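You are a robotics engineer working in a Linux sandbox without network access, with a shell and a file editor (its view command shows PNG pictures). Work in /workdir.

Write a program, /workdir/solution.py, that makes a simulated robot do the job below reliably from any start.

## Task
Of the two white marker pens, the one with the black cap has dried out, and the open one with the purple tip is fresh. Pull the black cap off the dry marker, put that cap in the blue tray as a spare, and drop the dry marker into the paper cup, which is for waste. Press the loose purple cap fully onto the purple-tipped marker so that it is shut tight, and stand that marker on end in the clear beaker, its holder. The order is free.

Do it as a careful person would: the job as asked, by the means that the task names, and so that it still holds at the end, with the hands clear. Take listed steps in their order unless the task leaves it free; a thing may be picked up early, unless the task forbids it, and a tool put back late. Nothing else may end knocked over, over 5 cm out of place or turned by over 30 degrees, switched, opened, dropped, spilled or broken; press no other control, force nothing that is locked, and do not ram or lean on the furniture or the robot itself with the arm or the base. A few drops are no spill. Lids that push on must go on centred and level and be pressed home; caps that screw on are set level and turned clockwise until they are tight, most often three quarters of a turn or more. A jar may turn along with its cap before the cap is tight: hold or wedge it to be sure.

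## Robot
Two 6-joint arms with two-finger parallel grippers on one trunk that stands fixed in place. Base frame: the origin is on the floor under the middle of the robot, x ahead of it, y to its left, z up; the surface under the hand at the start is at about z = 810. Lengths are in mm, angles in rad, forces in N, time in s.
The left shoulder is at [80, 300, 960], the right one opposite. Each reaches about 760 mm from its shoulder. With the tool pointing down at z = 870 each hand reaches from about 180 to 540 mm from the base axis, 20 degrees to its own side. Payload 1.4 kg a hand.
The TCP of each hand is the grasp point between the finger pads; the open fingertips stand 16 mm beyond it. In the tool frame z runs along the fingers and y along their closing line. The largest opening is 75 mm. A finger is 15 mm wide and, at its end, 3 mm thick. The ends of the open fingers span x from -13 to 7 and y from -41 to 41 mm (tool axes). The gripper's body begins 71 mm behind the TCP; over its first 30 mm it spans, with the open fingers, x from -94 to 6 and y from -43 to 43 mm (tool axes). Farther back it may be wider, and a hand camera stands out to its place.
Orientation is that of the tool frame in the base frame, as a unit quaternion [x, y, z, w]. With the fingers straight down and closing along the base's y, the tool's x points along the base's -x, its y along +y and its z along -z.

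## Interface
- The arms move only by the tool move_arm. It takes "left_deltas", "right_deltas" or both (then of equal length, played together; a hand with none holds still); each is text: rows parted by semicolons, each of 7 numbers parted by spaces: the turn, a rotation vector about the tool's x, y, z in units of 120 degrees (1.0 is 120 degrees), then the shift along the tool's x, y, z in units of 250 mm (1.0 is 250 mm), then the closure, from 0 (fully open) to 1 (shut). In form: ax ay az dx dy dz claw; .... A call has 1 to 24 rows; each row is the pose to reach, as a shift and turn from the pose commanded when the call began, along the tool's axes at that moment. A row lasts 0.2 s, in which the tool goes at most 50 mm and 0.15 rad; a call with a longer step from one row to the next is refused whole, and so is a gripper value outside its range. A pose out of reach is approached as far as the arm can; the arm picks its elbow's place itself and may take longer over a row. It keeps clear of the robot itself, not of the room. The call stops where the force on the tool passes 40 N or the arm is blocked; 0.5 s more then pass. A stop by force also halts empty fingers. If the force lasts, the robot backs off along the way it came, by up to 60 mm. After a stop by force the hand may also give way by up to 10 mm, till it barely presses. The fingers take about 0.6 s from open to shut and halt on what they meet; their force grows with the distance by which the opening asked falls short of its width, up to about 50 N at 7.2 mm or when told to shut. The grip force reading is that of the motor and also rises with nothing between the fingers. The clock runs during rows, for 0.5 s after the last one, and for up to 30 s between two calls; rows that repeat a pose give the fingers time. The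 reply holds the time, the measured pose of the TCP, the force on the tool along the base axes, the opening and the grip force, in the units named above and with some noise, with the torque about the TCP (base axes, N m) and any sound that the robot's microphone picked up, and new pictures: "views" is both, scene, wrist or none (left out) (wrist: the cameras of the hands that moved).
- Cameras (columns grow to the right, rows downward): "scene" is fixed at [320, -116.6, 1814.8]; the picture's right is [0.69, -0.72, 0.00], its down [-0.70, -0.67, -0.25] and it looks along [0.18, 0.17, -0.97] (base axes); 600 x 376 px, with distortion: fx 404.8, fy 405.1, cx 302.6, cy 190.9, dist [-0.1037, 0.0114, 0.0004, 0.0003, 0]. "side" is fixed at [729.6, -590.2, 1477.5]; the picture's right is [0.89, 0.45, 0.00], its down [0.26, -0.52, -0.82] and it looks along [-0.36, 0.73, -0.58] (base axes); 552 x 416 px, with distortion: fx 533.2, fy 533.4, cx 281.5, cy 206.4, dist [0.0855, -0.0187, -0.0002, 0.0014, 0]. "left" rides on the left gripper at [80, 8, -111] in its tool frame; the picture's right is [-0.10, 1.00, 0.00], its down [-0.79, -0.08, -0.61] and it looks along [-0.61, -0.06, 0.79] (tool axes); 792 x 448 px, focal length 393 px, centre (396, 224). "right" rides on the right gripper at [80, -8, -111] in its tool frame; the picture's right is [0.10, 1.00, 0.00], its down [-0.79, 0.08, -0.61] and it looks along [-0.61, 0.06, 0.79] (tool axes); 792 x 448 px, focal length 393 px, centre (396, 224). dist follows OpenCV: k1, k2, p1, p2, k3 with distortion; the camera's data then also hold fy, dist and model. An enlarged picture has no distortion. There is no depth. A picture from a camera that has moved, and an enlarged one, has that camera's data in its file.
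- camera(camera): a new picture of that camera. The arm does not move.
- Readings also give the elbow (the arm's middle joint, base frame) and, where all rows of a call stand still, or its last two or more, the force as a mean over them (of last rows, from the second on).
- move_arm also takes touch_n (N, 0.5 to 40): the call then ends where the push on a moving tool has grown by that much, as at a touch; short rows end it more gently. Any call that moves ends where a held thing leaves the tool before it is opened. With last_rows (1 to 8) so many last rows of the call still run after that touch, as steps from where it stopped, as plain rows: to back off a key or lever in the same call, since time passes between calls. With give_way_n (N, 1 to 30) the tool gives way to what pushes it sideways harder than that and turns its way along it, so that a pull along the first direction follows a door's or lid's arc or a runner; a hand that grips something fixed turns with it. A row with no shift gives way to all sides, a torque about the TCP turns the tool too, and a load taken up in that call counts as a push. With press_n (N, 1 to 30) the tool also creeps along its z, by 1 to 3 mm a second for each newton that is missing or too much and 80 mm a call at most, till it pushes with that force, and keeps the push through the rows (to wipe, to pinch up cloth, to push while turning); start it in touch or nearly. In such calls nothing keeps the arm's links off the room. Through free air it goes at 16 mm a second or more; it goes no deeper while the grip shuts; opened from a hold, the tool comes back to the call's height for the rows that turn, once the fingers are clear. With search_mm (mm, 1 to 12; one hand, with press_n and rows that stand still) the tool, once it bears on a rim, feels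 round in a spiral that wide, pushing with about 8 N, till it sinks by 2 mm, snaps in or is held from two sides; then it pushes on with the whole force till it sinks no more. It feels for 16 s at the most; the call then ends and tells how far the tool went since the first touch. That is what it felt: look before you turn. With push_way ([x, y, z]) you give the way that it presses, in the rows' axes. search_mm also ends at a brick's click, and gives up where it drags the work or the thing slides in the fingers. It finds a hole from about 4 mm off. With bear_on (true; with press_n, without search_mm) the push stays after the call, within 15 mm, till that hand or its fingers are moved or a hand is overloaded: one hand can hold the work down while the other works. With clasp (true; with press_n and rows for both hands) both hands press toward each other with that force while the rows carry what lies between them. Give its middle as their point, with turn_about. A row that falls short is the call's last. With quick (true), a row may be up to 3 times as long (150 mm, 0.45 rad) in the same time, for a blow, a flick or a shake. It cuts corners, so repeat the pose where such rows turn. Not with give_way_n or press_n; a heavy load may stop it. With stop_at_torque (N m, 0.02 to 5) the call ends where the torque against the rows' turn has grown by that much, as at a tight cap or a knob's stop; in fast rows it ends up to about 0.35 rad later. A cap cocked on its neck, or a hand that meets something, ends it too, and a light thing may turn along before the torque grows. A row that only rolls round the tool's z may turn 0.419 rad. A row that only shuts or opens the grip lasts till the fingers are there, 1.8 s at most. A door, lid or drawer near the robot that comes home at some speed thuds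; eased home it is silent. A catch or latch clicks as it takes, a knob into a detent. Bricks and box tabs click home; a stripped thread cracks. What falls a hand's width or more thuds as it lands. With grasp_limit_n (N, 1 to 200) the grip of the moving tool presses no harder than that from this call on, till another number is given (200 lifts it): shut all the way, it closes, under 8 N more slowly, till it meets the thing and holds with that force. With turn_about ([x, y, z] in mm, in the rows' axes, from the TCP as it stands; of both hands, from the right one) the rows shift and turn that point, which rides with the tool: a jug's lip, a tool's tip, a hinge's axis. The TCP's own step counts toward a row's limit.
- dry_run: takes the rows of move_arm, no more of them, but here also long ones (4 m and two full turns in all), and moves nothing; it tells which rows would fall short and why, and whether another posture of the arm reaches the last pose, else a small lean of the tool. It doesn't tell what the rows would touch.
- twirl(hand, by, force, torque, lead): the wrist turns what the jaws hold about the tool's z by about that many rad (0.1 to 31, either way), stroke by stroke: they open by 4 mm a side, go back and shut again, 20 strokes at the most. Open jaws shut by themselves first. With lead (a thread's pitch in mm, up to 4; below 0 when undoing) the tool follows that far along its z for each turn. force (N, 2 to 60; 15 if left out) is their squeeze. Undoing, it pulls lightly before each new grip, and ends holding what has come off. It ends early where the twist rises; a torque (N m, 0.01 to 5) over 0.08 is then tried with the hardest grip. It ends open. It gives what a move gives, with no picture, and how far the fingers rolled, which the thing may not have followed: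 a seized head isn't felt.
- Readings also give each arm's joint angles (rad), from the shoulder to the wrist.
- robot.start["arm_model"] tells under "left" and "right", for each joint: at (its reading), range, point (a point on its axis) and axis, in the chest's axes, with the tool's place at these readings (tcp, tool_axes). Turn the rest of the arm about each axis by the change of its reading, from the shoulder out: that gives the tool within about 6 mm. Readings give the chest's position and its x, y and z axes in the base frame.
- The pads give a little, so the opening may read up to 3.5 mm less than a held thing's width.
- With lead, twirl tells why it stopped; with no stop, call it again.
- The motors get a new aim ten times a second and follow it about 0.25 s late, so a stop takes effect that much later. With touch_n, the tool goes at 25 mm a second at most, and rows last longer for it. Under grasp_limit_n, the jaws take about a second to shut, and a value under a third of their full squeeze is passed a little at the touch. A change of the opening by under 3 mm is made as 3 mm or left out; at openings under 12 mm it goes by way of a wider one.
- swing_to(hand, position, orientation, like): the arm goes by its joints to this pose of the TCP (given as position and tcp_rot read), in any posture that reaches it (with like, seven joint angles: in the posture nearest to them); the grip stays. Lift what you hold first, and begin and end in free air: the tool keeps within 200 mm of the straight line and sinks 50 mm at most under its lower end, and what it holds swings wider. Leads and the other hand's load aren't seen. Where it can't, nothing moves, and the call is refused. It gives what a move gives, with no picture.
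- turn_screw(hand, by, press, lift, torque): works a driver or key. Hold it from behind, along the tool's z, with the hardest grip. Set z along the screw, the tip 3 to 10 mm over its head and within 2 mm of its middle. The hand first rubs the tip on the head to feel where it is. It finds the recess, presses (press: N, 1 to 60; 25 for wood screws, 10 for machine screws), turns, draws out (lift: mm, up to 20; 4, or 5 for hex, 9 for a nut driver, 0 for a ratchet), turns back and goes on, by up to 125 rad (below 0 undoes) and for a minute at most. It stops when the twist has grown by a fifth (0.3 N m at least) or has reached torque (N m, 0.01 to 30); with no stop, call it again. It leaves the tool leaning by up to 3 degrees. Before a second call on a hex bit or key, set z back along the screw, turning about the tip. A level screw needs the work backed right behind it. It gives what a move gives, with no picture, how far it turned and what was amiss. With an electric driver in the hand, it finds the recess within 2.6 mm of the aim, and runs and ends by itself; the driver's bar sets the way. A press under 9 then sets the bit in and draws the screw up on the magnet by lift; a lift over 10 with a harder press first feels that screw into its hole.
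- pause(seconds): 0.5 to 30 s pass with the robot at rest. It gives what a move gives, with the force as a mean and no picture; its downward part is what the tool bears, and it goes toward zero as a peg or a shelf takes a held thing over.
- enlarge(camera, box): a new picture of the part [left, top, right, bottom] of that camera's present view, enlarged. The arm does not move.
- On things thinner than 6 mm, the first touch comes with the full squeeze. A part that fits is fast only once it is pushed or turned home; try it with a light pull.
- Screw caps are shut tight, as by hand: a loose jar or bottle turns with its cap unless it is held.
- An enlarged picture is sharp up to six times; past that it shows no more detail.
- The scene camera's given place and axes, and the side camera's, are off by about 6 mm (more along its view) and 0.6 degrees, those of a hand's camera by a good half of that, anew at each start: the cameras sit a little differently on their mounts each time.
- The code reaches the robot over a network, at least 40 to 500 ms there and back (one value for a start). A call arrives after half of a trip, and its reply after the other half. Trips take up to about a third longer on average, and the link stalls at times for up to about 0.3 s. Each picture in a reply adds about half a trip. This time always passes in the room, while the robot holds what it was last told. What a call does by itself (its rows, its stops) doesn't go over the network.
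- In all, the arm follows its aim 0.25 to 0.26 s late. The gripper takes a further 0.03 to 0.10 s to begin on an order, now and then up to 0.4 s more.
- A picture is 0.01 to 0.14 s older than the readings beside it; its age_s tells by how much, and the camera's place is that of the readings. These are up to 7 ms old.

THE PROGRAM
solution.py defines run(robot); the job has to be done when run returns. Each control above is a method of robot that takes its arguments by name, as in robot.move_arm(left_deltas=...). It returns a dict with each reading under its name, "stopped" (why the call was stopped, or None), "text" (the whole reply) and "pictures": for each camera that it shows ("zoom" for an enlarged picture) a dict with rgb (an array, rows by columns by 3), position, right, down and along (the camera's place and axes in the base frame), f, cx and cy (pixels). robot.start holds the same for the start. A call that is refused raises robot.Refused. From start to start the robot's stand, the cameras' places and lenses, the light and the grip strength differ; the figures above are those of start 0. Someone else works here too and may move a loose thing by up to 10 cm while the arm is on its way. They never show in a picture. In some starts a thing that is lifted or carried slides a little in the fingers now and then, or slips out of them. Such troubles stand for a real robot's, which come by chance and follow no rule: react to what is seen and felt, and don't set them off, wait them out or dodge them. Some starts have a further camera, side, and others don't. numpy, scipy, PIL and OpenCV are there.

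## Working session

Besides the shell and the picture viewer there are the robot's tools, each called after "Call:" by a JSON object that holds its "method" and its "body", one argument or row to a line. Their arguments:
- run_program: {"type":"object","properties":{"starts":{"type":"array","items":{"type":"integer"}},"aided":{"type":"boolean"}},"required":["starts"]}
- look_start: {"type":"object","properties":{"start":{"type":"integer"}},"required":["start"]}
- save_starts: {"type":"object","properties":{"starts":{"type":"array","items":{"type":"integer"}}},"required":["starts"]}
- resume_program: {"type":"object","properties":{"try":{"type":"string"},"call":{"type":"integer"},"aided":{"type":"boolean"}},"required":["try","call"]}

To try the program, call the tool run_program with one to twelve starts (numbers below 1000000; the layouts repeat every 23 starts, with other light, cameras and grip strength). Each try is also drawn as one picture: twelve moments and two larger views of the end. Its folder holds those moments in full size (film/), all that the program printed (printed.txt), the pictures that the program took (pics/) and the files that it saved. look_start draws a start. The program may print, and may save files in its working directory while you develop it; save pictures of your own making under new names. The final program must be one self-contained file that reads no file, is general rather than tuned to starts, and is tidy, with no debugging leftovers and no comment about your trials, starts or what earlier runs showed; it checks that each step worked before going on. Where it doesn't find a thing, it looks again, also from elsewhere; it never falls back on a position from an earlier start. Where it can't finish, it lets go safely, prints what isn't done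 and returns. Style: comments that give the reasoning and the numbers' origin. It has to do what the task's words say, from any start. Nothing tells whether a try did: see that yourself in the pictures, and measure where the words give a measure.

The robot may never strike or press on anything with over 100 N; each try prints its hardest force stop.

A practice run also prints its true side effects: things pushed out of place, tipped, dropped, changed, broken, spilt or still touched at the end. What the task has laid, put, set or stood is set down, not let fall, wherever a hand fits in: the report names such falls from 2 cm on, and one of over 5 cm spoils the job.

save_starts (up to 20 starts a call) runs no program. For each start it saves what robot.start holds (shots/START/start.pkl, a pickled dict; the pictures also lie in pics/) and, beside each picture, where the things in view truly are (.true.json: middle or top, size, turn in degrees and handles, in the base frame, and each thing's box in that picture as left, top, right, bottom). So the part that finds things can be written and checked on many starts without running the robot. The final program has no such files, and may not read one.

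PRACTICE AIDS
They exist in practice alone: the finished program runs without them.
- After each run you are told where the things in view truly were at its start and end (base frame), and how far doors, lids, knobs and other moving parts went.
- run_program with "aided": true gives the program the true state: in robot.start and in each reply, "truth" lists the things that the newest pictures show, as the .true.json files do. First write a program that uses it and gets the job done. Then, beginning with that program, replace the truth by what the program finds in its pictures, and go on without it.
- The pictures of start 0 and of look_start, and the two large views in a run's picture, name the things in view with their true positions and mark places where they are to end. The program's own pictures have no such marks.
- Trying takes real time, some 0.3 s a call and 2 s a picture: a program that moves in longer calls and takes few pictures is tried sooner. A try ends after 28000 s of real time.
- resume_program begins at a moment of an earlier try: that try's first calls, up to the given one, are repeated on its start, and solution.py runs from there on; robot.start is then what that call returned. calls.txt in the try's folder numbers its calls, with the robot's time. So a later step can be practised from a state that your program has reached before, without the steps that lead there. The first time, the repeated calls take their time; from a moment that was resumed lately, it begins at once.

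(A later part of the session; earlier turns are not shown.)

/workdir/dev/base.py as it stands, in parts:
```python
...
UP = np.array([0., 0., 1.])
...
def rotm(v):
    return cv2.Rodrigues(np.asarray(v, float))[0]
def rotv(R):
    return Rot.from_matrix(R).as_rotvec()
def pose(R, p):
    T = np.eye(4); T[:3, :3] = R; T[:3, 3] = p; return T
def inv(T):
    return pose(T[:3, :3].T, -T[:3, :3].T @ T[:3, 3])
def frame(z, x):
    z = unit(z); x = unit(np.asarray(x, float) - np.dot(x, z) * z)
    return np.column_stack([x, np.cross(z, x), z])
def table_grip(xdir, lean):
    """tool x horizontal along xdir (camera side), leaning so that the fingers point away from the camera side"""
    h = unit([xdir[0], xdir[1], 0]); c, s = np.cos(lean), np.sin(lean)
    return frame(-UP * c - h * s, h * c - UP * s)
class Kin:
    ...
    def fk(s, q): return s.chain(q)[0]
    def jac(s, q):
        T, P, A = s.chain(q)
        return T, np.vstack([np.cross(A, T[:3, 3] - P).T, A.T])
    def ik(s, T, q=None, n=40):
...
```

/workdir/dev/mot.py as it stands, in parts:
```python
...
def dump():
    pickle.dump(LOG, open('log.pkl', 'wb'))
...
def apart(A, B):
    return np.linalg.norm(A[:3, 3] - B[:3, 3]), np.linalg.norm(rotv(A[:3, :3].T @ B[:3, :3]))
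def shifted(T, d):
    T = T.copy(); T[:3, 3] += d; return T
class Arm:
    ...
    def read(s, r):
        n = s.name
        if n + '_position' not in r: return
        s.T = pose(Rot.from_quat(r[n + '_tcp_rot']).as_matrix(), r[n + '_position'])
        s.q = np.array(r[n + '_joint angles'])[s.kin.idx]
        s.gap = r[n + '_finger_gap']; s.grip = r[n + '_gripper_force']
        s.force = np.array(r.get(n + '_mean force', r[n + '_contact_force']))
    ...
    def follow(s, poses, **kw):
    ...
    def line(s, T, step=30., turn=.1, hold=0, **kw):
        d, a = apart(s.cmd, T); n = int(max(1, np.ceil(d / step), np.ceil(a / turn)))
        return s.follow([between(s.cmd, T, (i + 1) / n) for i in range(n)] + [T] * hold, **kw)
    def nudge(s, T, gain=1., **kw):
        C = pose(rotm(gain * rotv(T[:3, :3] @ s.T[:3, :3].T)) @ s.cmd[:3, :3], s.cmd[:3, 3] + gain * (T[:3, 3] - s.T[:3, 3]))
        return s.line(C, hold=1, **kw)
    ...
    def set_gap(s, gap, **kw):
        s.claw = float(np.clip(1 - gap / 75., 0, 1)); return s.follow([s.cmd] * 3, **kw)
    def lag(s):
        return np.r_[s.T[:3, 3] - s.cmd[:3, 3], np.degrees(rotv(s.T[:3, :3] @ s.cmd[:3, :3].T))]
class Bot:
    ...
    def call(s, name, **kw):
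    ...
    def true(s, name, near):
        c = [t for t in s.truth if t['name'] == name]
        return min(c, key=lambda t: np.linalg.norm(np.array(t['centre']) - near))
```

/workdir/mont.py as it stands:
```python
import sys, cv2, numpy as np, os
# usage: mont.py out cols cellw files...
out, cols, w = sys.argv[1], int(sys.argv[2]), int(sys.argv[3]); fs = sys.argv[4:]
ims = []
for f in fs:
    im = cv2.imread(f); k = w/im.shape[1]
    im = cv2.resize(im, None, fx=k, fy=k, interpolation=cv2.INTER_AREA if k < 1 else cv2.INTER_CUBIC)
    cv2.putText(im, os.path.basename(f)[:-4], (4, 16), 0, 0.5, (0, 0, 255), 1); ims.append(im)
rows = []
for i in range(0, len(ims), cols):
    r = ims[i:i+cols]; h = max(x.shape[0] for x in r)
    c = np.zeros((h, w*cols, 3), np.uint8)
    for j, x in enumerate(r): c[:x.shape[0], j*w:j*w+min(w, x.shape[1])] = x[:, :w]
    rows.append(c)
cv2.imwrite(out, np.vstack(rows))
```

```bash
cd /workdir; python3 - <<'EOF'
s=open('dev/mot.py').read()
s=s.replace("    def lag(s):","""    def swing(s, T):
        s.bot.call('swing_to', hand=s.name, position=[float(v) for v in T[:3, 3]], orientation=[float(v) for v in Rot.from_matrix(T[:3, :3]).as_quat()])
        s.cmd = T.copy()
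    def dq(s, A, B):
        J = s.kin.jac(s.q)[1]
        return np.linalg.solve(J, np.r_[A[:3, 3] - B[:3, 3], rotv(A[:3, :3] @ B[:3, :3].T)])
    def plus(s, T, dq):
        v = s.kin.jac(s.q)[1] @ dq
        return pose(rotm(v[3:]) @ T[:3, :3], T[:3, 3] + v[:3])
    def lag(s):""")
open('dev/mot.py','w').write(s)
EOF
cat > dev/exp2.py <<'EOF'
def run(robot):
    b = Bot(robot); L, R = b.arms['left'], b.arms['right']; d = np.radians
    L.line(shifted(L.cmd, [0, 0, 60]))
    G = pose(table_grip([0, 1], d(30)), [420, 100, 930])
    L.swing(G); L.line(G, hold=2); T0 = L.T.copy()
    out = []
    for j in range(6):
        for k in [1] * 12 + [-1] * 22 + [1] * 14:
            L.line(L.plus(L.cmd, np.eye(6)[j] * k * (0.002 if j < 3 else 0.003)), hold=0)
            out.append((j, L.dq(L.cmd, T0), L.dq(L.T, T0), L.q, L.force))
    pickle.dump(out, open('j.pkl', 'wb'))
EOF
cat dev/base.py dev/mot.py dev/exp2.py > solution.py
```

```text
(no output)
```

Call:
{"method": "run_program", "body": {
  "starts": [1]
}}

```text
start 1: the program ran to its end; ended at 324 s after 291 calls; force stops 0; side effects: none; picture: runs/005_start1/film.png
truly, at the start (base frame, mm): marker middle [420.0, 111.0, 819.0], turned 0.0 degrees; paper cup middle [570.0, 60.0, 866.0], turned 0.0 degrees; marker middle [450.0, -139.0, 819.0], turned 0.0 degrees; beaker middle [510.0, -220.0, 875.0], turned 0.0 degrees; parts tray middle [500.0, 380.0, 845.0], turned 90.0 degrees; terminal strip middle [411.0, -280.0, 671.0], turned -86.0 degrees; first desk right drawer middle [492.0, -280.0, 691.0], slid to 0.0 (shut 0.0, open 320.0); first desk left drawer middle [492.0, 320.0, 691.0], slid to 0.0 (shut 0.0, open 320.0); experiment module middle [540.0, -440.0, 860.0],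 turned 0.0 degrees; marker cap middle [420.0, 58.0, 819.0], turned 0.0 degrees; marker cap middle [410.0, 20.0, 831.0], turned 0.0 degrees; first power console direct voltage knob middle [701.0, -330.0, 930.0], turned to 0.0 degrees (shut 0.0, open 240.0); first power console direct current switch middle [705.0, -230.0, 910.0], turned to -7.0 degrees (shut -7.0, open 7.0)
truly, at the end (base frame, mm): marker middle [420.0, 111.0, 819.0], turned 0.0 degrees; paper cup middle [570.0, 60.0, 866.0], turned 0.0 degrees; marker middle [450.0, -139.0, 819.0], turned 0.0 degrees; beaker middle [510.0, -220.0, 875.0], turned 0.0 degrees; marker cap middle [420.0, 58.0, 819.0], turned 0.0 degrees; marker cap middle [410.0, 20.0, 831.0], turned 0.0 degrees; terminal strip middle [411.0, -280.0, 671.0], turned -86.0 degrees; first desk right drawer middle [492.0, -280.0, 691.0], slid to 0.0 (shut 0.0, open 320.0); experiment module middle [540.0, -440.0, 860.0], turned 0.0 degrees; parts tray middle [500.0, 380.0, 845.0], turned 90.0 degrees; first desk left drawer middle [492.0, 320.0, 691.0], slid to 0.0 (shut 0.0, open 320.0); first power console direct voltage knob middle [701.0, -330.0, 930.0], turned to 0.0 degrees (shut 0.0, open 240.0); first power console direct current switch middle [705.0, -230.0, 910.0], turned to -7.0 degrees (shut -7.0, open 7.0)
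truly, parts that move: first desk right drawer slides from 0 (shut) to 320 (open) mm: 0 at the start, 0 to 0 on the way, 0 at the end; first desk left drawer slides from 0 (shut) to 320 (open) mm: 0 at the start, 0 to 0 on the way, 0 at the end; first power console direct voltage knob turns from 0 (shut) to 240 (open) degrees: 0 at the start, 0 to 0 on the way, 0 at the end; first power console direct current switch turns from -7 (shut) to 7 (open) degrees: -7 at the start, -7 to -7 on the way, -7 at the end
```

```bash
cd /workdir; python3 -c "import matplotlib; print(matplotlib.__version__)"; python3 - <<'EOF'
import pickle, numpy as np
np.set_printoptions(precision=1, suppress=True, linewidth=250)
o=pickle.load(open('runs/005_start1/j.pkl','rb'))
for j in range(6):
    r=[x for x in o if x[0]==j]
    print('joint',j)
    print(' cmd ',' '.join('%5.1f'%(x[1][j]*1e3) for x in r))
    print(' meas',' '.join('%5.1f'%(x[2][j]*1e3) for x in r))
    print(' others range', np.ptp([x[2]*1e3 for x in r],axis=0))
EOF
```

```text
joint 0
 cmd    1.5   3.5   5.5   7.5   9.5  11.4  13.4  15.4  17.4  19.3  21.3  23.3  21.3  19.3  17.3  15.3  13.3  11.4   9.4   7.4   5.4   3.4   1.4  -0.6  -2.6  -4.5  -6.5  -8.5 -10.5 -12.5 -14.5 -16.4 -18.4 -20.4 -18.4 -16.4 -14.4 -12.4 -10.4  -8.5  -6.5  -4.5  -2.5  -0.5   1.5   3.5   5.4   7.4
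 meas   1.6   1.2   4.8   4.7   7.8   9.1  10.1  10.1  13.9  16.1  18.5  20.7  20.5  19.5  16.2  16.5  16.8  15.2  14.0  10.9  10.9   7.6   7.6   3.6   1.6  -1.2  -1.2  -4.5  -5.0  -8.3  -8.6 -12.0 -13.0 -16.7 -16.4 -15.7 -13.0 -13.0 -11.9 -10.2  -8.7  -8.1  -4.5  -3.2  -1.5   0.3   4.3   3.5
 others range [37.4  3.7  4.8 12.7  6.1  7.3]
joint 1
 cmd    9.7  11.7  13.7  15.7  17.7  19.8  21.8  23.9  25.9  28.1  30.1  32.1  30.1  28.1  26.1  24.1  22.1  20.1  18.1  16.1  14.1  12.1  10.1   8.1   6.1   4.1   2.1   0.1  -1.8  -3.8  -5.8  -7.8  -9.8 -11.3  -9.4  -7.4  -5.4  -3.4  -1.4   0.6   2.6   4.6   6.6   8.6  10.6  12.6  14.7  16.7
 meas  -0.7   2.1   2.1   2.2   1.9   8.8   8.8   9.4   9.8  21.9  21.8  21.7  21.9  21.8  20.6  20.8  22.9  21.5  20.2  22.8  22.8  20.5  20.4  20.3  20.3  20.2  20.2  20.8  11.3  11.3  12.2  12.2  11.4  -0.9  -0.7  -0.8  -0.6  -0.6  -0.4  -0.6  -0.4  -0.2  -0.4  -0.4  -0.8   0.2  10.2  10.1
 others range [ 4.2 23.9 13.2 13.   4.4  4.7]
joint 2
 cmd   -6.7  -4.7  -2.7  -0.8   1.3   3.1   5.1   7.1   9.0  11.0  12.8  14.8  12.8  10.8   8.8   6.9   4.9   2.9   1.1  -1.0  -3.0  -5.0  -7.0  -9.0 -11.0 -12.9 -14.9 -16.9 -19.0 -21.0 -23.0 -24.9 -26.9 -29.0 -26.9 -24.9 -22.9 -20.9 -18.9 -16.9 -14.9 -12.9 -11.0  -9.0  -7.0  -5.1  -3.1  -1.1
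 meas  -6.3  -5.9   1.0  -1.5  -1.5   0.5   4.2   5.1  10.8  10.7  15.9  15.0  15.0  15.4  14.7  12.2  11.9   7.9  -1.3  -0.2  -1.2  -1.3  -5.6  -5.9  -7.4  -7.1  -8.1 -11.9 -21.0 -18.6 -20.9 -22.7 -21.9 -22.1 -22.1 -21.9 -22.1 -20.3 -19.9 -19.6 -21.9 -18.3 -10.5 -10.4 -10.9  -6.5  -7.1  -0.9
 others range [ 3.7  7.4 38.5 12.3  4.1  4.1]
joint 3
 cmd   -4.7  -1.7   1.2   4.2   7.2   9.9  12.9  15.9  18.7  21.7  24.6  27.4  24.4  21.3  18.4  15.6  12.6   9.6   6.8   3.8   0.8  -2.1  -5.1  -8.0 -11.0 -14.0 -17.0 -20.0 -23.0 -26.0 -29.0 -32.1 -35.1 -38.1 -35.1 -32.1 -29.1 -26.1 -23.1 -20.1 -17.1 -14.1 -11.1  -8.1  -5.2  -2.3   0.7   3.7
 meas -12.1 -12.5  -0.5  -0.4  -0.7  10.3  10.2  10.2   9.5   9.8  14.3  16.3  18.4  20.3  22.6  12.0  13.3  13.5   3.9   5.3   4.9  -1.3  -1.2  -2.4 -11.1 -10.9 -10.9 -18.9 -19.2 -27.0 -26.3 -33.6 -33.0 -33.0 -33.0 -35.4 -36.1 -28.9 -28.0 -28.6 -25.7 -22.1 -21.9 -24.5 -12.8 -13.4 -13.4 -11.6
 others range [ 3.6  5.9 11.1 58.7  3.7  5. ]
joint 4
 cmd   -3.7  -0.6   2.4   5.4   8.4  11.4  14.4  17.3  20.4  23.4  26.4  29.4  26.4  23.4  20.4  17.4  14.4  11.4   8.4   5.4   2.4  -0.7  -3.6  -6.7  -9.7 -12.6 -15.6 -18.7 -21.6 -24.6 -27.7 -30.6 -33.6 -36.6 -33.6 -30.6 -27.6 -24.6 -21.6 -18.7 -15.6 -12.6  -9.6  -6.6  -3.6  -0.6   2.3   5.4
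 meas  -5.0  -4.7  -1.1  -0.6   4.8   3.7   3.6  16.7  16.3  16.3  24.5  24.3  24.3  24.5  21.5  24.6  24.6  18.2  18.5  17.9  17.9   4.9   5.1   5.8   5.8  -5.3  -5.4  -5.4 -14.3 -11.7 -14.2 -23.9 -22.6 -24.4 -24.7 -24.7 -24.5 -22.1 -22.7 -18.7 -18.7 -13.1 -12.5 -12.6  -8.2  -8.2  -4.5  -4.8
 others range [ 5.2  3.5  5.9 16.9 49.3  7.8]
joint 5
 cmd   -3.5  -0.6   2.4   5.4   8.4  11.4  14.4  17.4  20.4  23.3  26.3  29.3  26.2  23.3  20.3  17.3  14.3  11.3   8.3   5.3   2.4  -0.6  -3.6  -6.6  -9.5 -12.6 -15.6 -18.6 -21.5 -24.5 -27.5 -30.5 -33.5 -36.5 -33.5 -30.5 -27.5 -24.6 -21.6 -18.6 -15.6 -12.6  -9.6  -6.6  -3.6  -0.6   2.4   5.3
 meas   0.5   1.2   1.2   4.1   4.1   4.1   6.7   8.3   9.9  13.0  15.8  26.4  26.9  26.9  26.9  26.9  23.0  23.0  23.0  23.0   8.8   8.8   8.8   4.0   4.6  -1.8  -1.2  -6.8 -10.9 -13.5 -13.0 -22.7 -24.0 -24.0 -26.9 -26.9 -25.9 -25.9 -25.0 -22.2 -22.2 -18.1 -16.1 -16.7 -16.7  -4.2  -3.1   4.7
 others range [ 4.1  4.2  6.1 11.3  7.3 53.8]Traceback (most recent call last):
  File "<string>", line 1, in <module>
    import matplotlib; print(matplotlib.__version__)
    ^^^^^^^^^^^^^^^^^
ModuleNotFoundError: No module named 'matplotlib'
```

```bash
cd /workdir; python3 - <<'EOF'
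import pickle, numpy as np
o=pickle.load(open('runs/005_start1/j.pkl','rb'))
q0=o[0][3]
for j in (0,1,2,3,4):
    r=[x for x in o if x[0]==j]
    print('joint',j)
    print(' cmd ',' '.join('%3.0f'%(x[1][j]*1e3) for x in r))
    for k in range(6):
        v=[(x[3][k]-q0[k])*1e3 for x in r]
        if np.ptp(v)>2.5: print(' q%d  '%k,' '.join('%3.0f'%a for a in v))
EOF
```

```text
joint 0
 cmd    2   4   5   7   9  11  13  15  17  19  21  23  21  19  17  15  13  11   9   7   5   3   1  -1  -3  -5  -7  -9 -10 -12 -14 -16 -18 -20 -18 -16 -14 -12 -10  -8  -6  -4  -3  -1   1   3   5   7
 q0     0   0   4   4   6   7   9   9  13  14  16  18  18  18  14  14  16  14  13   9   9   6   6   2   0  -1  -1  -5  -7 -10 -10 -14 -14 -19 -17 -17 -15 -15 -14 -12 -10 -10  -5  -5  -3  -1   2   2
 q3     0   0   0  -2  -3  -3  -9  -9  -9  -9  -9  -9  -9 -10  -9  -9 -10  -9  -9 -10 -10 -10 -10  -9 -10 -10 -10 -10  -9 -10 -10 -10 -10  -9  -9 -10 -10 -10 -10 -10 -10 -10 -10 -10 -10 -10 -10 -10
 q4     0   0   0   0   0   0  -4  -4  -4  -4  -4  -4  -4  -4  -4  -4  -4  -4  -4  -4  -4  -4  -4  -4  -4  -4  -4  -4  -4  -4  -4  -4  -4  -4  -4  -4  -4  -4  -4  -4  -4  -4  -4  -4  -4  -4  -4  -4
 q5     0  -2  -2  -4  -4  -4  -5  -5  -5  -5  -5  -5  -7  -5  -7  -7  -5  -7  -7  -5  -5  -5  -5  -7  -4  -4  -4  -5  -5  -2  -2  -4  -4  -7  -7  -5  -5  -5  -5  -7  -7  -7  -7  -5  -7  -7  -7  -7
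joint 1
 cmd   10  12  14  16  18  20  22  24  26  28  30  32  30  28  26  24  22  20  18  16  14  12  10   8   6   4   2   0  -2  -4  -6  -8 -10 -11  -9  -7  -5  -3  -1   1   3   5   7   9  11  13  15  17
 q0     6   4   4   2   6   4   4   4   4   4   4   4   4   4   6   4   4   6   4   4   4   4   4   4   4   4   4   4   6   2   4   4   2   6   6   6   6   6   4   6   4   4   6   6   6   6   6   4
 q1     2   4   4   4   4   9   9  11  11  21  21  21  21  21  21  21  21  21  21  21  21  21  21  19  21  21  21  21  12  12  12  12  12   0   0   0   0   0   0   0   0   0   0   0   0   0  11  12
 q2     0   0   0   0   0   0   0   0   0  -2  -2  -2  -2  -2  -2  -2  -2  -3  -3  -3  -3  -3 -10  -9  -9  -9  -9  -9  -9  -9  -9  -9 -10  -9  -9  -9  -9  -9  -9  -9  -9  -9  -9  -9  -7  -7  -9 -10
 q3   -14 -10 -10 -14 -16 -12 -12 -12 -12  -9  -9 -10 -10 -10 -12 -12 -12  -7 -12 -10 -10  -9  -3  -7  -7  -7  -7  -5  -7  -5  -5  -3  -2 -12  -5  -5  -5  -7  -5  -5  -5  -7  -5  -5  -7  -9  -3  -3
joint 2
 cmd   -7  -5  -3  -1   1   3   5   7   9  11  13  15  13  11   9   7   5   3   1  -1  -3  -5  -7  -9 -11 -13 -15 -17 -19 -21 -23 -25 -27 -29 -27 -25 -23 -21 -19 -17 -15 -13 -11  -9  -7  -5  -3  -1
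 q0     6   6   6   6   6   6   6   6   6   6   6   6   6   6   6   6   6   6   4   6   4   6   6   6   4   4   4   4   6   6   6   6   6   6   6   6   6   6   6   6   6   6   6   7   7   7   7   6
 q1    11  11  11  12  11  12  11  11  11  11  11  11  11  11  12  12  12  14  14  14  16  16  16  16  16  16  16  16  16  16  16  16  16  16  16  16  16  16  16  16  16  16  16  16  16  16  16  16
 q2    -7  -7  -2  -2  -2   4   4   5  11  11  18  18  18  16  16  12  12   7   0   0  -2  -3  -5  -5  -7  -7  -7 -12 -19 -19 -21 -23 -23 -23 -23 -23 -23 -23 -23 -23 -23 -19 -12 -12 -10  -9  -5  -2
 q3    -7  -7  -9  -9  -9  -9 -10 -10 -12 -12 -14 -14 -14 -14 -12  -9  -9  -9  -5  -5  -5  -5  -5  -5  -9  -9  -9  -7  -3  -3  -3 -10 -10 -10 -10 -10 -10  -7  -7  -7  -7  -7  -9  -9 -10 -10  -9 -10
joint 3
 cmd   -5  -2   1   4   7  10  13  16  19  22  25  27  24  21  18  16  13  10   7   4   1  -2  -5  -8 -11 -14 -17 -20 -23 -26 -29 -32 -35 -38 -35 -32 -29 -26 -23 -20 -17 -14 -11  -8  -5  -2   1   4
 q0     6   6   7   7   7   7   7   7   7   7   7   7   7   7   7   7   6   6   7   7   7   7   6   7   6   6   6   6   7   7   7   7   6   6   6   6   7   6   6   7   7   7   7   7   7   7   7   9
 q1    16  16  16  16  16  16  16  16  16  16  16  16  16  16  16  16  16  16  16  16  18  18  18  19  19  19  19  19  19  19  19  19  19  19  19  19  19  19  19  19  19  19  19  19  19  19  19  19
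 q2    -2  -2  -2  -2  -2  -2  -2  -2   5   5   7   7   7   7   2   4   4   2   4   2   0   0   0  -2  -2  -2  -2   2   2   2   2   2   0   0   0   2   2   0   0   2   2   0   2   2   2   2   2   2
 q3   -10 -10  -2  -2  -2  11  11  11  11  11  14  18  19  21  23  14  14  16   5   7   7  -2  -2  -2 -12 -10 -10 -21 -21 -26 -26 -33 -33 -33 -33 -33 -33 -28 -28 -28 -24 -23 -23 -23 -12 -10 -10 -10
joint 4
 cmd   -4  -1   2   5   8  11  14  17  20  23  26  29  26  23  20  17  14  11   8   5   2  -1  -4  -7 -10 -13 -16 -19 -22 -25 -28 -31 -34 -37 -34 -31 -28 -25 -22 -19 -16 -13 -10  -7  -4  -1   2   5
 q0     9   9   7   7   7   7   6   9   7   7   9   9   9   9   9   9   9   9   9   9   9   9   7   9   9   7   7   9   7   7   9   6   7   9   7   7   9   7   6   9   7   9   9   7   7   7   9   9
 q3   -10   2  -2  -2   2   2   2  -2  -2  -2   2   2   2   2   2   2   2   2   2   2   2  -2  -2  -2  -2  -2  -2  -2  -2  -2  -2   0   2   2   2   2   2   2   2  -2  -2   4   5   5   0   0  -2   2
 q4    -4  -4   0   0   3   5   5  17  15  15  24  22  22  22  22  22  22  19  19  17  17   5   5   5   5  -4  -4  -4 -13 -13 -13 -25 -25 -25 -25 -25 -23 -23 -23 -18 -18 -13 -13 -13  -9  -9  -6  -4
 q5    -5  -5  -7  -5  -5  -7  -7  -5  -5  -5  -5  -5  -5  -5  -5  -5  -5  -5  -5  -5  -5  -5  -5  -5  -5  -5  -5  -5  -4  -4  -4 -11  -9  -9  -9  -9  -9  -9  -9  -9  -9  -9  -9  -9  -7  -7  -5  -5
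```

```bash
cd /workdir; cat > dev/cam.py <<'EOF'
def project(p, X):
    d = np.asarray(X, float) - p['position']; w = np.maximum(d @ p['along'], 1.)
    x, y = d @ p['right'] / w, d @ p['down'] / w
    if p.get('dist') is not None:
        k = p['dist']; r2 = np.minimum(x * x + y * y, 2.); s = 1 + k[0] * r2 + k[1] * r2 * r2 + k[4] * r2 ** 3
        x, y = x * s + 2 * k[2] * x * y + k[3] * (r2 + 2 * x * x), y * s + k[2] * (r2 + 2 * y * y) + 2 * k[3] * x * y
    return np.stack([p['cx'] + p['f'] * x, p['cy'] + p.get('fy', p['f']) * y], -1)
def rectify(p, o, e1, e2, n1, n2, k=1.):
    a, b = np.meshgrid(np.arange(int(n1 * k)) / k, np.arange(int(n2 * k)) / k)
    u = project(p, o + a[..., None] * np.asarray(e1) + b[..., None] * np.asarray(e2)).astype(np.float32)
    return cv2.remap(p['rgb'], u[..., 0], u[..., 1], cv2.INTER_LINEAR)
def box_around(p, X, pad=0):
    u = project(p, X); h, w = p['rgb'].shape[:2]
    lo, hi = u.min(0) - pad, u.max(0) + pad
    return [int(max(0, lo[0])), int(max(0, lo[1])), int(min(w, hi[0])), int(min(h, hi[1]))]
EOF
cat > dev/exp3.py <<'EOF'
def run(robot):
    b = Bot(robot); L, R = b.arms['left'], b.arms['right']; d = np.radians
    sc = robot.start['pictures']['scene']
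    R.line(shifted(R.cmd, [-20, 0, 80])); R.set_gap(18)
    c = sc['position']
    for tag, Rm, ax in (('xz', frame([0.7, 0.7, 0], [-1, 1, 0]), 0), ('yz', frame([0.7, 0.7, 0], [0, 0, -1]), 1)):
        G = pose(Rm, [420, -30, 1100])
        R.swing(G); R.line(G, hold=2); T = R.T
        corners = [T[:3, 3] + T[:3, 2] * z + T[:3, ax] * x for z in (30, -260) for x in (-130, 130)]
        z = b.call('enlarge', camera='scene', box=box_around(sc, corners))['pictures']['zoom']
        o = T[:3, 3] + T[:3, 2] * -270 + T[:3, ax] * -140 + (T[:3, 0] * -44 if ax == 1 else 0)
        im = rectify(z, o, T[:3, 2], T[:3, ax], 310, 280, 2.5).copy()
        im = (255 * (im / 255.) ** .6).astype(np.uint8)
        for v in range(-250, 50, 50): cv2.line(im, (int((v + 270) * 2.5), 0), (int((v + 270) * 2.5), 700), (255, 0, 0), 1); cv2.putText(im, str(v), (int((v + 270) * 2.5), 15), 0, .5, (255, 0, 0))
        for v in range(-100, 150, 50): cv2.line(im, (0, int((v + 140) * 2.5)), (800, int((v + 140) * 2.5)), (255, 0, 0), 1); cv2.putText(im, str(v), (0, int((v + 140) * 2.5)), 0, .5, (255, 0, 0))
        cv2.imwrite(f'hand_{tag}.png', im[:, :, ::-1])
    G = pose(frame([0.5, 0.87, 0], [-1, 0.5, 0]), [430, 0, 1000])
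    R.swing(G); rng = np.random.default_rng(0)
    for mode in ('nudge', 'reapproach', 'dither'):
        print(mode)
        for trial in range(5):
            T = shifted(G, rng.uniform(-15, 15, 3)); R.line(T, hold=1); errs = []
            for i in range(7):
                errs.append(np.linalg.norm(R.T[:3, 3] - T[:3, 3]))
                C = shifted(R.cmd, (0.7 if mode == 'nudge' else 1 if i else 0) * (T[:3, 3] - R.T[:3, 3]))
                sg = np.array([-1, -1, 1, 1, 1, 1.])
                if mode == 'nudge': R.line(C, hold=1)
                elif mode == 'reapproach': R.follow([R.plus(C, sg * .03)] * 2 + [C] * 2)
                else: R.follow([R.plus(C, sg * a * np.array([.5, 1, 1, 1, 1, 1])) for a in (.024, -.022, .02, -.018, .016, -.014, .012, -.01, .008, -.006, .004)] + [C] * 2)
            print('  ', np.array(errs))
EOF
cat dev/base.py dev/mot.py dev/cam.py dev/exp3.py > solution.py
```

```text
(no output)
```

Call:
{"method": "run_program", "body": {
  "starts": [27],
  "aided": true
}}

```text
start 27: the program ran to its end; ended at 217 s after 129 calls; force stops 0; side effects: none; picture: runs/006_start27/film.png
truly, at the start (base frame, mm): marker middle [420.0, 111.0, 819.0], turned 0.0 degrees; paper cup middle [570.0, 60.0, 866.0], turned 0.0 degrees; marker middle [450.0, -139.0, 819.0], turned 0.0 degrees; beaker middle [510.0, -220.0, 875.0], turned 0.0 degrees; parts tray middle [500.0, 380.0, 845.0], turned 90.0 degrees; first desk left drawer middle [492.0, 320.0, 691.0], slid to 0.0 (shut 0.0, open 320.0); first desk right drawer middle [492.0, -280.0, 691.0], slid to 0.0 (shut 0.0, open 320.0); experiment module middle [540.0, -440.0, 860.0], turned 0.0 degrees; marker cap middle [420.0, 58.0, 819.0], turned 0.0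 degrees; marker cap middle [410.0, 20.0, 831.0], turned 0.0 degrees; first power console voltage knob middle [701.0, 280.0, 925.0], turned to -0.0 degrees (shut 0.0, open 228.0); first power console direct voltage knob middle [701.0, -330.0, 930.0], turned to 0.0 degrees (shut 0.0, open 240.0); first power console direct current switch middle [705.0, -230.0, 910.0], turned to -7.0 degrees (shut -7.0, open 7.0); first power console start button middle [705.0, 472.0, 890.0], slid to -0.0 (shut 0.0, open 3.0)
truly, at the end (base frame, mm): marker middle [420.0, 111.0, 819.0], turned 0.0 degrees; paper cup middle [570.0, 60.0, 866.0], turned 0.0 degrees; marker middle [450.0, -139.0, 819.0], turned 0.0 degrees; beaker middle [510.0, -220.0, 875.0], turned 0.0 degrees; marker cap middle [410.0, 20.0, 831.0], turned 0.0 degrees; marker cap middle [420.0, 58.0, 819.0], turned 0.0 degrees; parts tray middle [500.0, 380.0, 845.0], turned 90.0 degrees; first desk left drawer middle [492.0, 320.0, 691.0], slid to 0.0 (shut 0.0, open 320.0); first power console direct current switch middle [705.0, -230.0, 910.0], turned to -7.0 degrees (shut -7.0, open 7.0); first power console voltage knob middle [701.0, 280.0, 925.0], turned to -0.0 degrees (shut 0.0, open 228.0); first resistance box tens knob middle [740.0, 71.0, 1265.0], turned to 0.0 degrees (shut 0.0, open 270.0); first desk right drawer middle [492.0, -280.0, 691.0], slid to 0.0 (shut 0.0, open 320.0); first power console direct voltage knob middle [701.0, -330.0, 930.0], turned to 0.0 degrees (shut 0.0, open 240.0); first milliammeter input switch middle [744.0, -158.0, 1245.0], turned to -7.0 degrees (shut -7.0, open 7.0); first power console start button middle [705.0, 472.0, 890.0], slid to -0.0 (shut 0.0, open 3.0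); first resistance box hundreds knob middle [740.0, 146.0, 1265.0], turned to 270.0 degrees (shut 0.0, open 270.0)
truly, parts that move: first desk left drawer slides from 0 (shut) to 320 (open) mm: 0 at the start, 0 to 0 on the way, 0 at the end; first desk right drawer slides from 0 (shut) to 320 (open) mm: 0 at the start, 0 to 0 on the way, 0 at the end; first power console voltage knob turns from 0 (shut) to 228 (open) degrees: -0 at the start, -0 to -0 on the way, -0 at the end; first power console direct voltage knob turns from 0 (shut) to 240 (open) degrees: 0 at the start, 0 to 0 on the way, 0 at the end; first power console direct current switch turns from -7 (shut) to 7 (open) degrees: -7 at the start, -7 to -7 on the way, -7 at the end; first power console start button slides from 0 (shut) to 3 (open) mm: -0 at the start, -0 to -0 on the way, -0 at the end; first resistance box tens knob turns from 0 (shut) to 270 (open) degrees: 0 at the start, 0 to 0 on the way, 0 at the end; first milliammeter input switch turns from -7 (shut) to 7 (open) degrees: -7 at the start, -7 to -7 on the way, -7 at the end
nudge
   [3.74 2.19 0.55 0.61 1.37 1.37 1.26]
   [2.57 1.41 1.41 0.66 1.   0.82 0.69]
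   [2.18 1.22 1.22 1.2  0.22 0.22 0.24]
   [3.16 2.19 1.05 0.86 1.15 0.91 0.96]
   [3.39 1.79 0.72 0.81 0.81 0.24 0.24]
reapproach
   [2.55 3.44 0.53 1.3  0.99 1.19 1.66]
   [5.98 3.18 1.16 1.02 1.88 1.88 1.68]
   [6.16 4.04 1.88 2.   2.34 2.12 2.52]
   [2.16 1.94 3.76 1.86 2.17 2.67 1.99]
   [4.37 3.88 1.66 3.14 3.64 4.49 2.53]
dither
   [5.17 2.69 1.64 1.96 1.62 0.9  1.49]
   [2.21 1.04 1.3  2.03 0.89 1.99 1.65]
   [7.23 2.48 1.37 2.33 0.67 2.04 1.56]
   [5.23 2.91 1.12 1.49 2.27 2.49 0.98]
   [2.79 1.38 0.9  0.24 1.42 3.28 2.09]
```

```bash
cd /workdir; P=runs/006_start27; python3 mont.py v/m.png 2 775 $P/hand_xz.png $P/hand_yz.png
```

```text
(no output)
```

View /workdir/v/m.png

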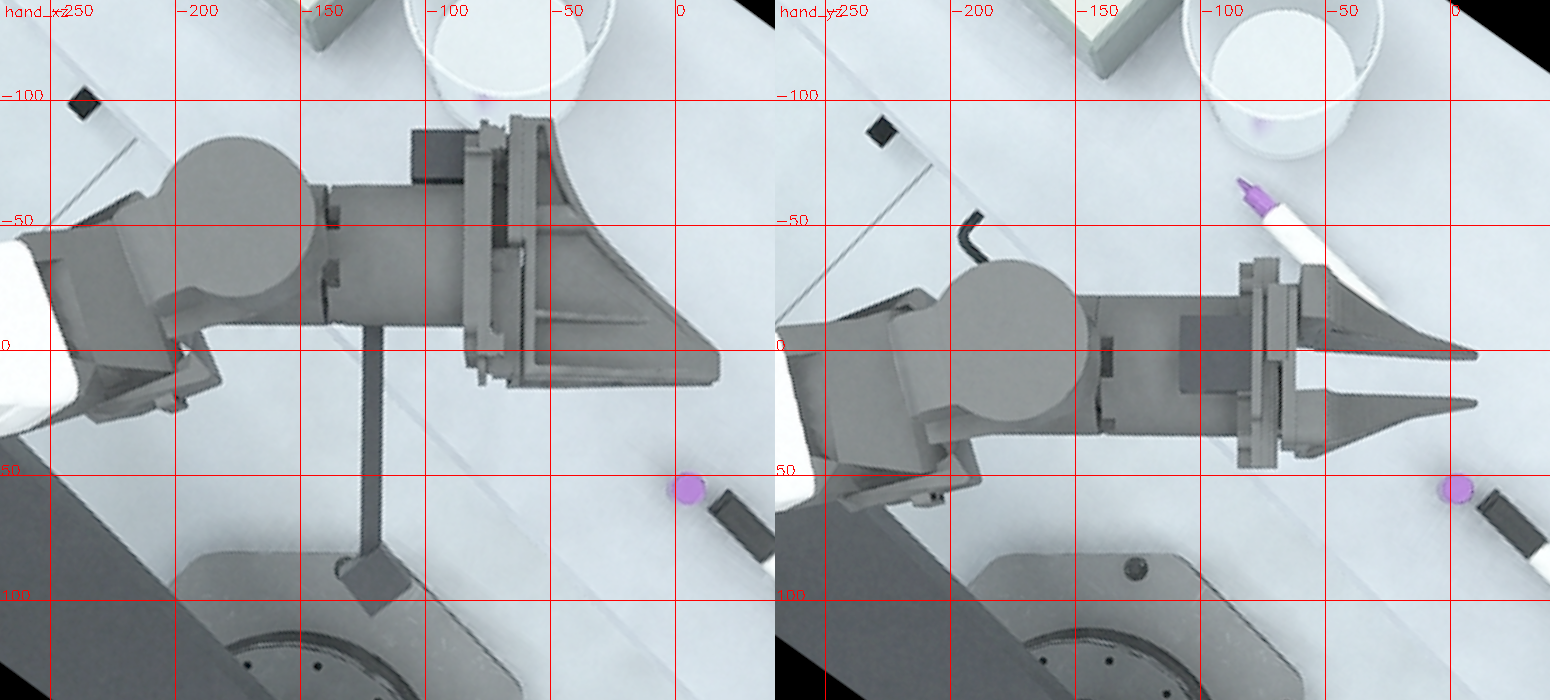

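```bash
cd /workdir; cat >> dev/mot.py <<'EOF'
def hand_pose(p_t, a_t, P, a, y):
    """hand pose that brings the held point p_t and direction a_t (tool frame) to P and a, the tool's y near y"""
    R = frame(a, y) @ frame(a_t, [0, 1, 0]).T
    return pose(R, np.asarray(P, float) - R @ p_t)
def fine(arm, T, tol=.8, n=6):
    for _ in range(n):
        d, a = apart(arm.T, T)
        if d < tol and a < .015: break
        arm.nudge(T, gain=.7)
def joint_move(arm, T, **kw):
    q0 = arm.kin.ik(arm.cmd, arm.q); q1 = arm.kin.ik(T, q0, n=100)
    n = int(max(np.abs(q1 - q0).max() / .05, apart(arm.cmd, T)[0] / 25)) + 1
    return arm.follow([arm.kin.fk(q0 + (q1 - q0) * (i + 1) / n) for i in range(n - 1)] + [T], **kw)
EOF
cat > dev/exp4.py <<'EOF'
def run(robot):
    b = Bot(robot); L, R = b.arms['left'], b.arms['right']; d = np.radians
    def rep(tag, a): print(f'{b.n:3d} {tag:14s}', a.T[:3, 3], 'lag', a.lag(), 'F', a.force, 'gap', a.gap, a.grip)
    def snap(*cams):
        for c in cams: b.call('camera', camera=c)
    caps = [t for t in b.truth if t['name'] == 'marker cap' and t['tilt'] == 0]
    cap = np.array(caps[0]['centre']); mk = np.array(b.true('marker', cap + [40, -160, 0])['centre'])
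    R.line(shifted(R.cmd, [-20, 0, 80])); L.line(shifted(L.cmd, [-20, 0, 80]))
    Rm = table_grip([60 - cap[0], -300 - cap[1]], d(30))
    G = pose(Rm, np.r_[cap[:2], 832] - Rm @ [0, 0, 16])
    R.claw = 1 - 44 / 75
    joint_move(R, shifted(G, [-30, -30, 110])); fine(R, shifted(G, [-30, -30, 110])); snap('right')
    R.line(shifted(G, [0, 0, 50])); fine(R, shifted(G, [0, 0, 50])); snap('right')
    R.line(shifted(G, [0, 0, 25]), step=10); fine(R, shifted(G, [0, 0, 25])); snap('right')
    R.line(G, step=8); fine(R, G); snap('right'); rep('at cap', R)
    R.set_gap(0); rep('shut', R); snap('right')
    pc = (inv(R.T) @ np.r_[cap[:2], 810, 1])[:3]; ac = R.T[:3, :3].T @ -UP; pc[1] = 0; ac[1] = 0
    R.line(shifted(R.cmd, [0, 0, 80]), step=15); snap('right'); rep('lifted', R)
    joint_move(R, hand_pose(pc, ac, [400, -230, 1000], [0, 1, 0], [0, 0, 1]) if 0 else shifted(pose(table_grip([-1, 0], d(45)), [380, -280, 1000]), 0))
    Rm = table_grip([0, 1], d(38))
    G = pose(Rm, mk + [0, 59 - 25, -7] - Rm @ [7, 0, 16]); L.claw = 1 - 36 / 75
    joint_move(L, shifted(G, [-20, 40, 110])); fine(L, shifted(G, [-20, 40, 110])); snap('left')
    L.line(shifted(G, [0, 0, 50])); fine(L, shifted(G, [0, 0, 50])); snap('left')
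    L.line(shifted(G, [0, 0, 22]), step=10); fine(L, shifted(G, [0, 0, 22])); snap('left')
    L.line(G, step=8); fine(L, G); snap('left'); rep('at marker', L)
    L.set_gap(0); rep('shut', L); snap('left')
    pm = (inv(L.T) @ np.r_[mk + [0, 59 - 90.5, 0], 1])[:3]; am = L.T[:3, :3].T @ [0, -1, 0]; pm[1] = 0; am[1] = 0
    print('pc', pc, ac, 'pm', pm, am)
    L.line(shifted(L.cmd, [-20, 30, 80]), step=15); snap('left')
    P = np.array([430, 40, 920.])
    A = hand_pose(pm, am, P, [0, -1, 0], [1, 0, 0]); L.line(A); fine(L, A); rep('A', L)
    B = hand_pose(pc, ac, P + [0, -45, 0], [0, 1, 0], [0, 0, -1])
    if B[0, 0] > 0: B = hand_pose(pc, ac, P + [0, -45, 0], [0, 1, 0], [0, 0, 1])
    print(B, R.kin.ik(B, n=100))
    joint_move(R, shifted(B, [-20, -40, 70])); R.line(B); fine(R, B); rep('B', R)
    snap('left', 'right', 'scene', 'side')
    for t in b.truth:
        if 'marker' in t['name']: print(t)
    dump()
EOF
cat dev/base.py dev/mot.py dev/cam.py dev/exp4.py > solution.py
```

```text
(no output)
```

Call:
{"method": "run_program", "body": {
  "starts": [0],
  "aided": true
}}

```text
start 0: the program ran to its end; ended at 93 s after 82 calls; force stops 0; side effects: board marker is still touched; board marker/cap is still touched; picture: runs/007_start0/film.png
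truly, at the start (base frame, mm): marker middle [470.0, 161.0, 819.0], turned 0.0 degrees; paper cup middle [620.0, 110.0, 866.0], turned 0.0 degrees; marker middle [500.0, -89.0, 819.0], turned 0.0 degrees; beaker middle [560.0, -170.0, 875.0], turned 0.0 degrees; parts tray middle [550.0, 430.0, 845.0], turned 90.0 degrees; experiment module middle [590.0, -390.0, 860.0], turned 0.0 degrees; marker cap middle [470.0, 108.0, 819.0], turned 0.0 degrees; marker cap middle [460.0, 70.0, 831.0], turned 0.0 degrees; first desk left drawer middle [542.0, 370.0, 691.0], slid to 0.0 (shut 0.0, open 320.0); first desk right drawer middle [542.0, -230.0, 691.0], slid to 0.0 (shut 0.0, open 320.0); first power console voltage knob middle [751.0, 330.0, 925.0], turned to -0.0 degrees (shut 0.0, open 228.0); first power console direct voltage knob middle [751.0, -280.0, 930.0], turned to 0.0 degrees (shut 0.0, open 240.0); first power console direct current switch middle [755.0, -180.0, 910.0], turned to -7.0 degrees (shut -7.0, open 7.0); first power console start button middle [755.0, 522.0, 890.0], slid to -0.0 (shut 0.0, open 3.0)
truly, at the end (base frame, mm): marker middle [470.0, 161.0, 819.0], turned 0.0 degrees; paper cup middle [620.0, 110.0, 866.0], turned 0.0 degrees; marker middle [428.0, 71.0, 921.0], turned 3.0 degrees; beaker middle [560.0, -170.0, 875.0], turned 0.0 degrees; marker cap middle [434.0, -31.0, 918.0], turned -2.0 degrees; marker cap middle [470.0, 108.0, 819.0], turned 0.0 degrees; first desk right drawer middle [542.0, -230.0, 691.0], slid to 0.0 (shut 0.0, open 320.0); parts tray middle [550.0, 430.0, 845.0], turned 90.0 degrees; first power console direct current switch middle [755.0, -180.0, 910.0], turned to -7.0 degrees (shut -7.0, open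 7.0); first desk left drawer middle [542.0, 370.0, 691.0], slid to 0.0 (shut 0.0, open 320.0); first power console voltage knob middle [751.0, 330.0, 925.0], turned to -0.0 degrees (shut 0.0, open 228.0); experiment module middle [590.0, -390.0, 860.0], turned 0.0 degrees; first power console direct voltage knob middle [751.0, -280.0, 930.0], turned to 0.0 degrees (shut 0.0, open 240.0)
truly, parts that move: first desk left drawer slides from 0 (shut) to 320 (open) mm: 0 at the start, 0 to 0 on the way, 0 at the end; first desk right drawer slides from 0 (shut) to 320 (open) mm: 0 at the start, 0 to 0 on the way, 0 at the end; first power console voltage knob turns from 0 (shut) to 228 (open) degrees: -0 at the start, -0 to -0 on the way, -0 at the end; first power console direct voltage knob turns from 0 (shut) to 240 (open) degrees: 0 at the start, 0 to 0 on the way, 0 at the end; first power console direct current switch turns from -7 (shut) to 7 (open) degrees: -7 at the start, -7 to -7 on the way, -7 at the end; first power console start button slides from 0 (shut) to 3 (open) mm: -0 at the start, -0 to -0 on the way, -0 at the end; first milliammeter input switch turns from -7 (shut) to 7 (open) degrees: -7 at the start, -7 to -7 on the way, -7 at the end
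 26 at cap         [453.9  64.4 843.4] lag [ 1.27  0.39  1.44  0.25 -0.26  0.16] F [1.9 2.  0.7] gap 44.1 0.0
 27 shut           [453.2  63.5 843.1] lag [ 0.57 -0.51  1.14  0.03 -0.08  0.21] F [-0.01 -0.33  0.15] gap 17.2 49.6
 30 lifted         [452.6  62.8 911.5] lag [ -0.03  -1.21 -10.46  -0.69   0.78   0.25] F [ 0.2 -0.9 -2.2] gap 17.2 50.1
 63 at marker      [500.3 -51.5 831.9] lag [ 2.75 -2.8  18.17 -0.94 -1.17 -0.03] F [ 3.3 -1.2  6.7] gap 35.9 0.1
 64 shut           [501.2 -52.3 832. ] lag [ 3.65 -3.6  18.27 -1.05 -1.42 -0.03] F [ 3.36 -1.56  4.89] gap 16.8 49.8
pc [ 8.24  0.   33.41] [0.5  0.   0.87] pm [-45.47   0.    52.47] [-0.78  0.    0.62]
 74 A              [429.  108.8 933. ] lag [-2.4   1.   -4.42  0.6   0.8  -0.27] F [-2.2  0.7 -1.7] gap 16.4 50.0
[[ -0.87   0.     0.5  420.59]
 [  0.5    0.     0.87 -38.1 ]
 [  0.     1.     0.   920.  ]
 [  0.     0.     0.     1.  ]] None
 78 B              [420.  -38.5 920.1] lag [-1.29 -0.68  2.2  -0.48  0.44  0.22] F [-0.3 -0.8  2.3] gap 17.2 49.6
{'name': 'marker', 'centre': [470.0, 161.0, 819.0], 'size': [18.0, 18.0, 118.0], 'yaw': 0.0, 'tilt': 90, 'foot_top_z': [808.0, 829.0]}
{'name': 'marker', 'centre': [428.0, 71.0, 921.0], 'size': [18.0, 18.0, 118.0], 'yaw': 3.0, 'tilt': 90, 'foot_top_z': [909.0, 932.0]}
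{'name': 'marker cap', 'centre': [434.0, -31.0, 918.0], 'size': [18.0, 18.0, 43.0], 'yaw': -2.0, 'tilt': 89, 'foot_top_z': [905.0, 931.0]}
{'name': 'marker cap', 'centre': [470.0, 108.0, 819.0], 'size': [18.0, 18.0, 43.0], 'yaw': 0.0, 'tilt': 90, 'foot_top_z': [808.0, 829.0]}
```

```bash
cd /workdir; P=runs/007_start0/pics; ls $P/*.png | xargs -n1 basename | tr '\n' ' '; python3 mont.py v/m.png 4 450 $(ls $P/*.png | grep -v 000_)
```

```text
000_left.png 000_right.png 000_scene.png 000_side.png 006_right.png 014_right.png 021_right.png 030_right.png 033_right.png 035_right.png 047_left.png 056_left.png 065_left.png 075_left.png 077_left.png 079_left.png 095_left.png 096_right.png 097_scene.png 098_side.png 
```

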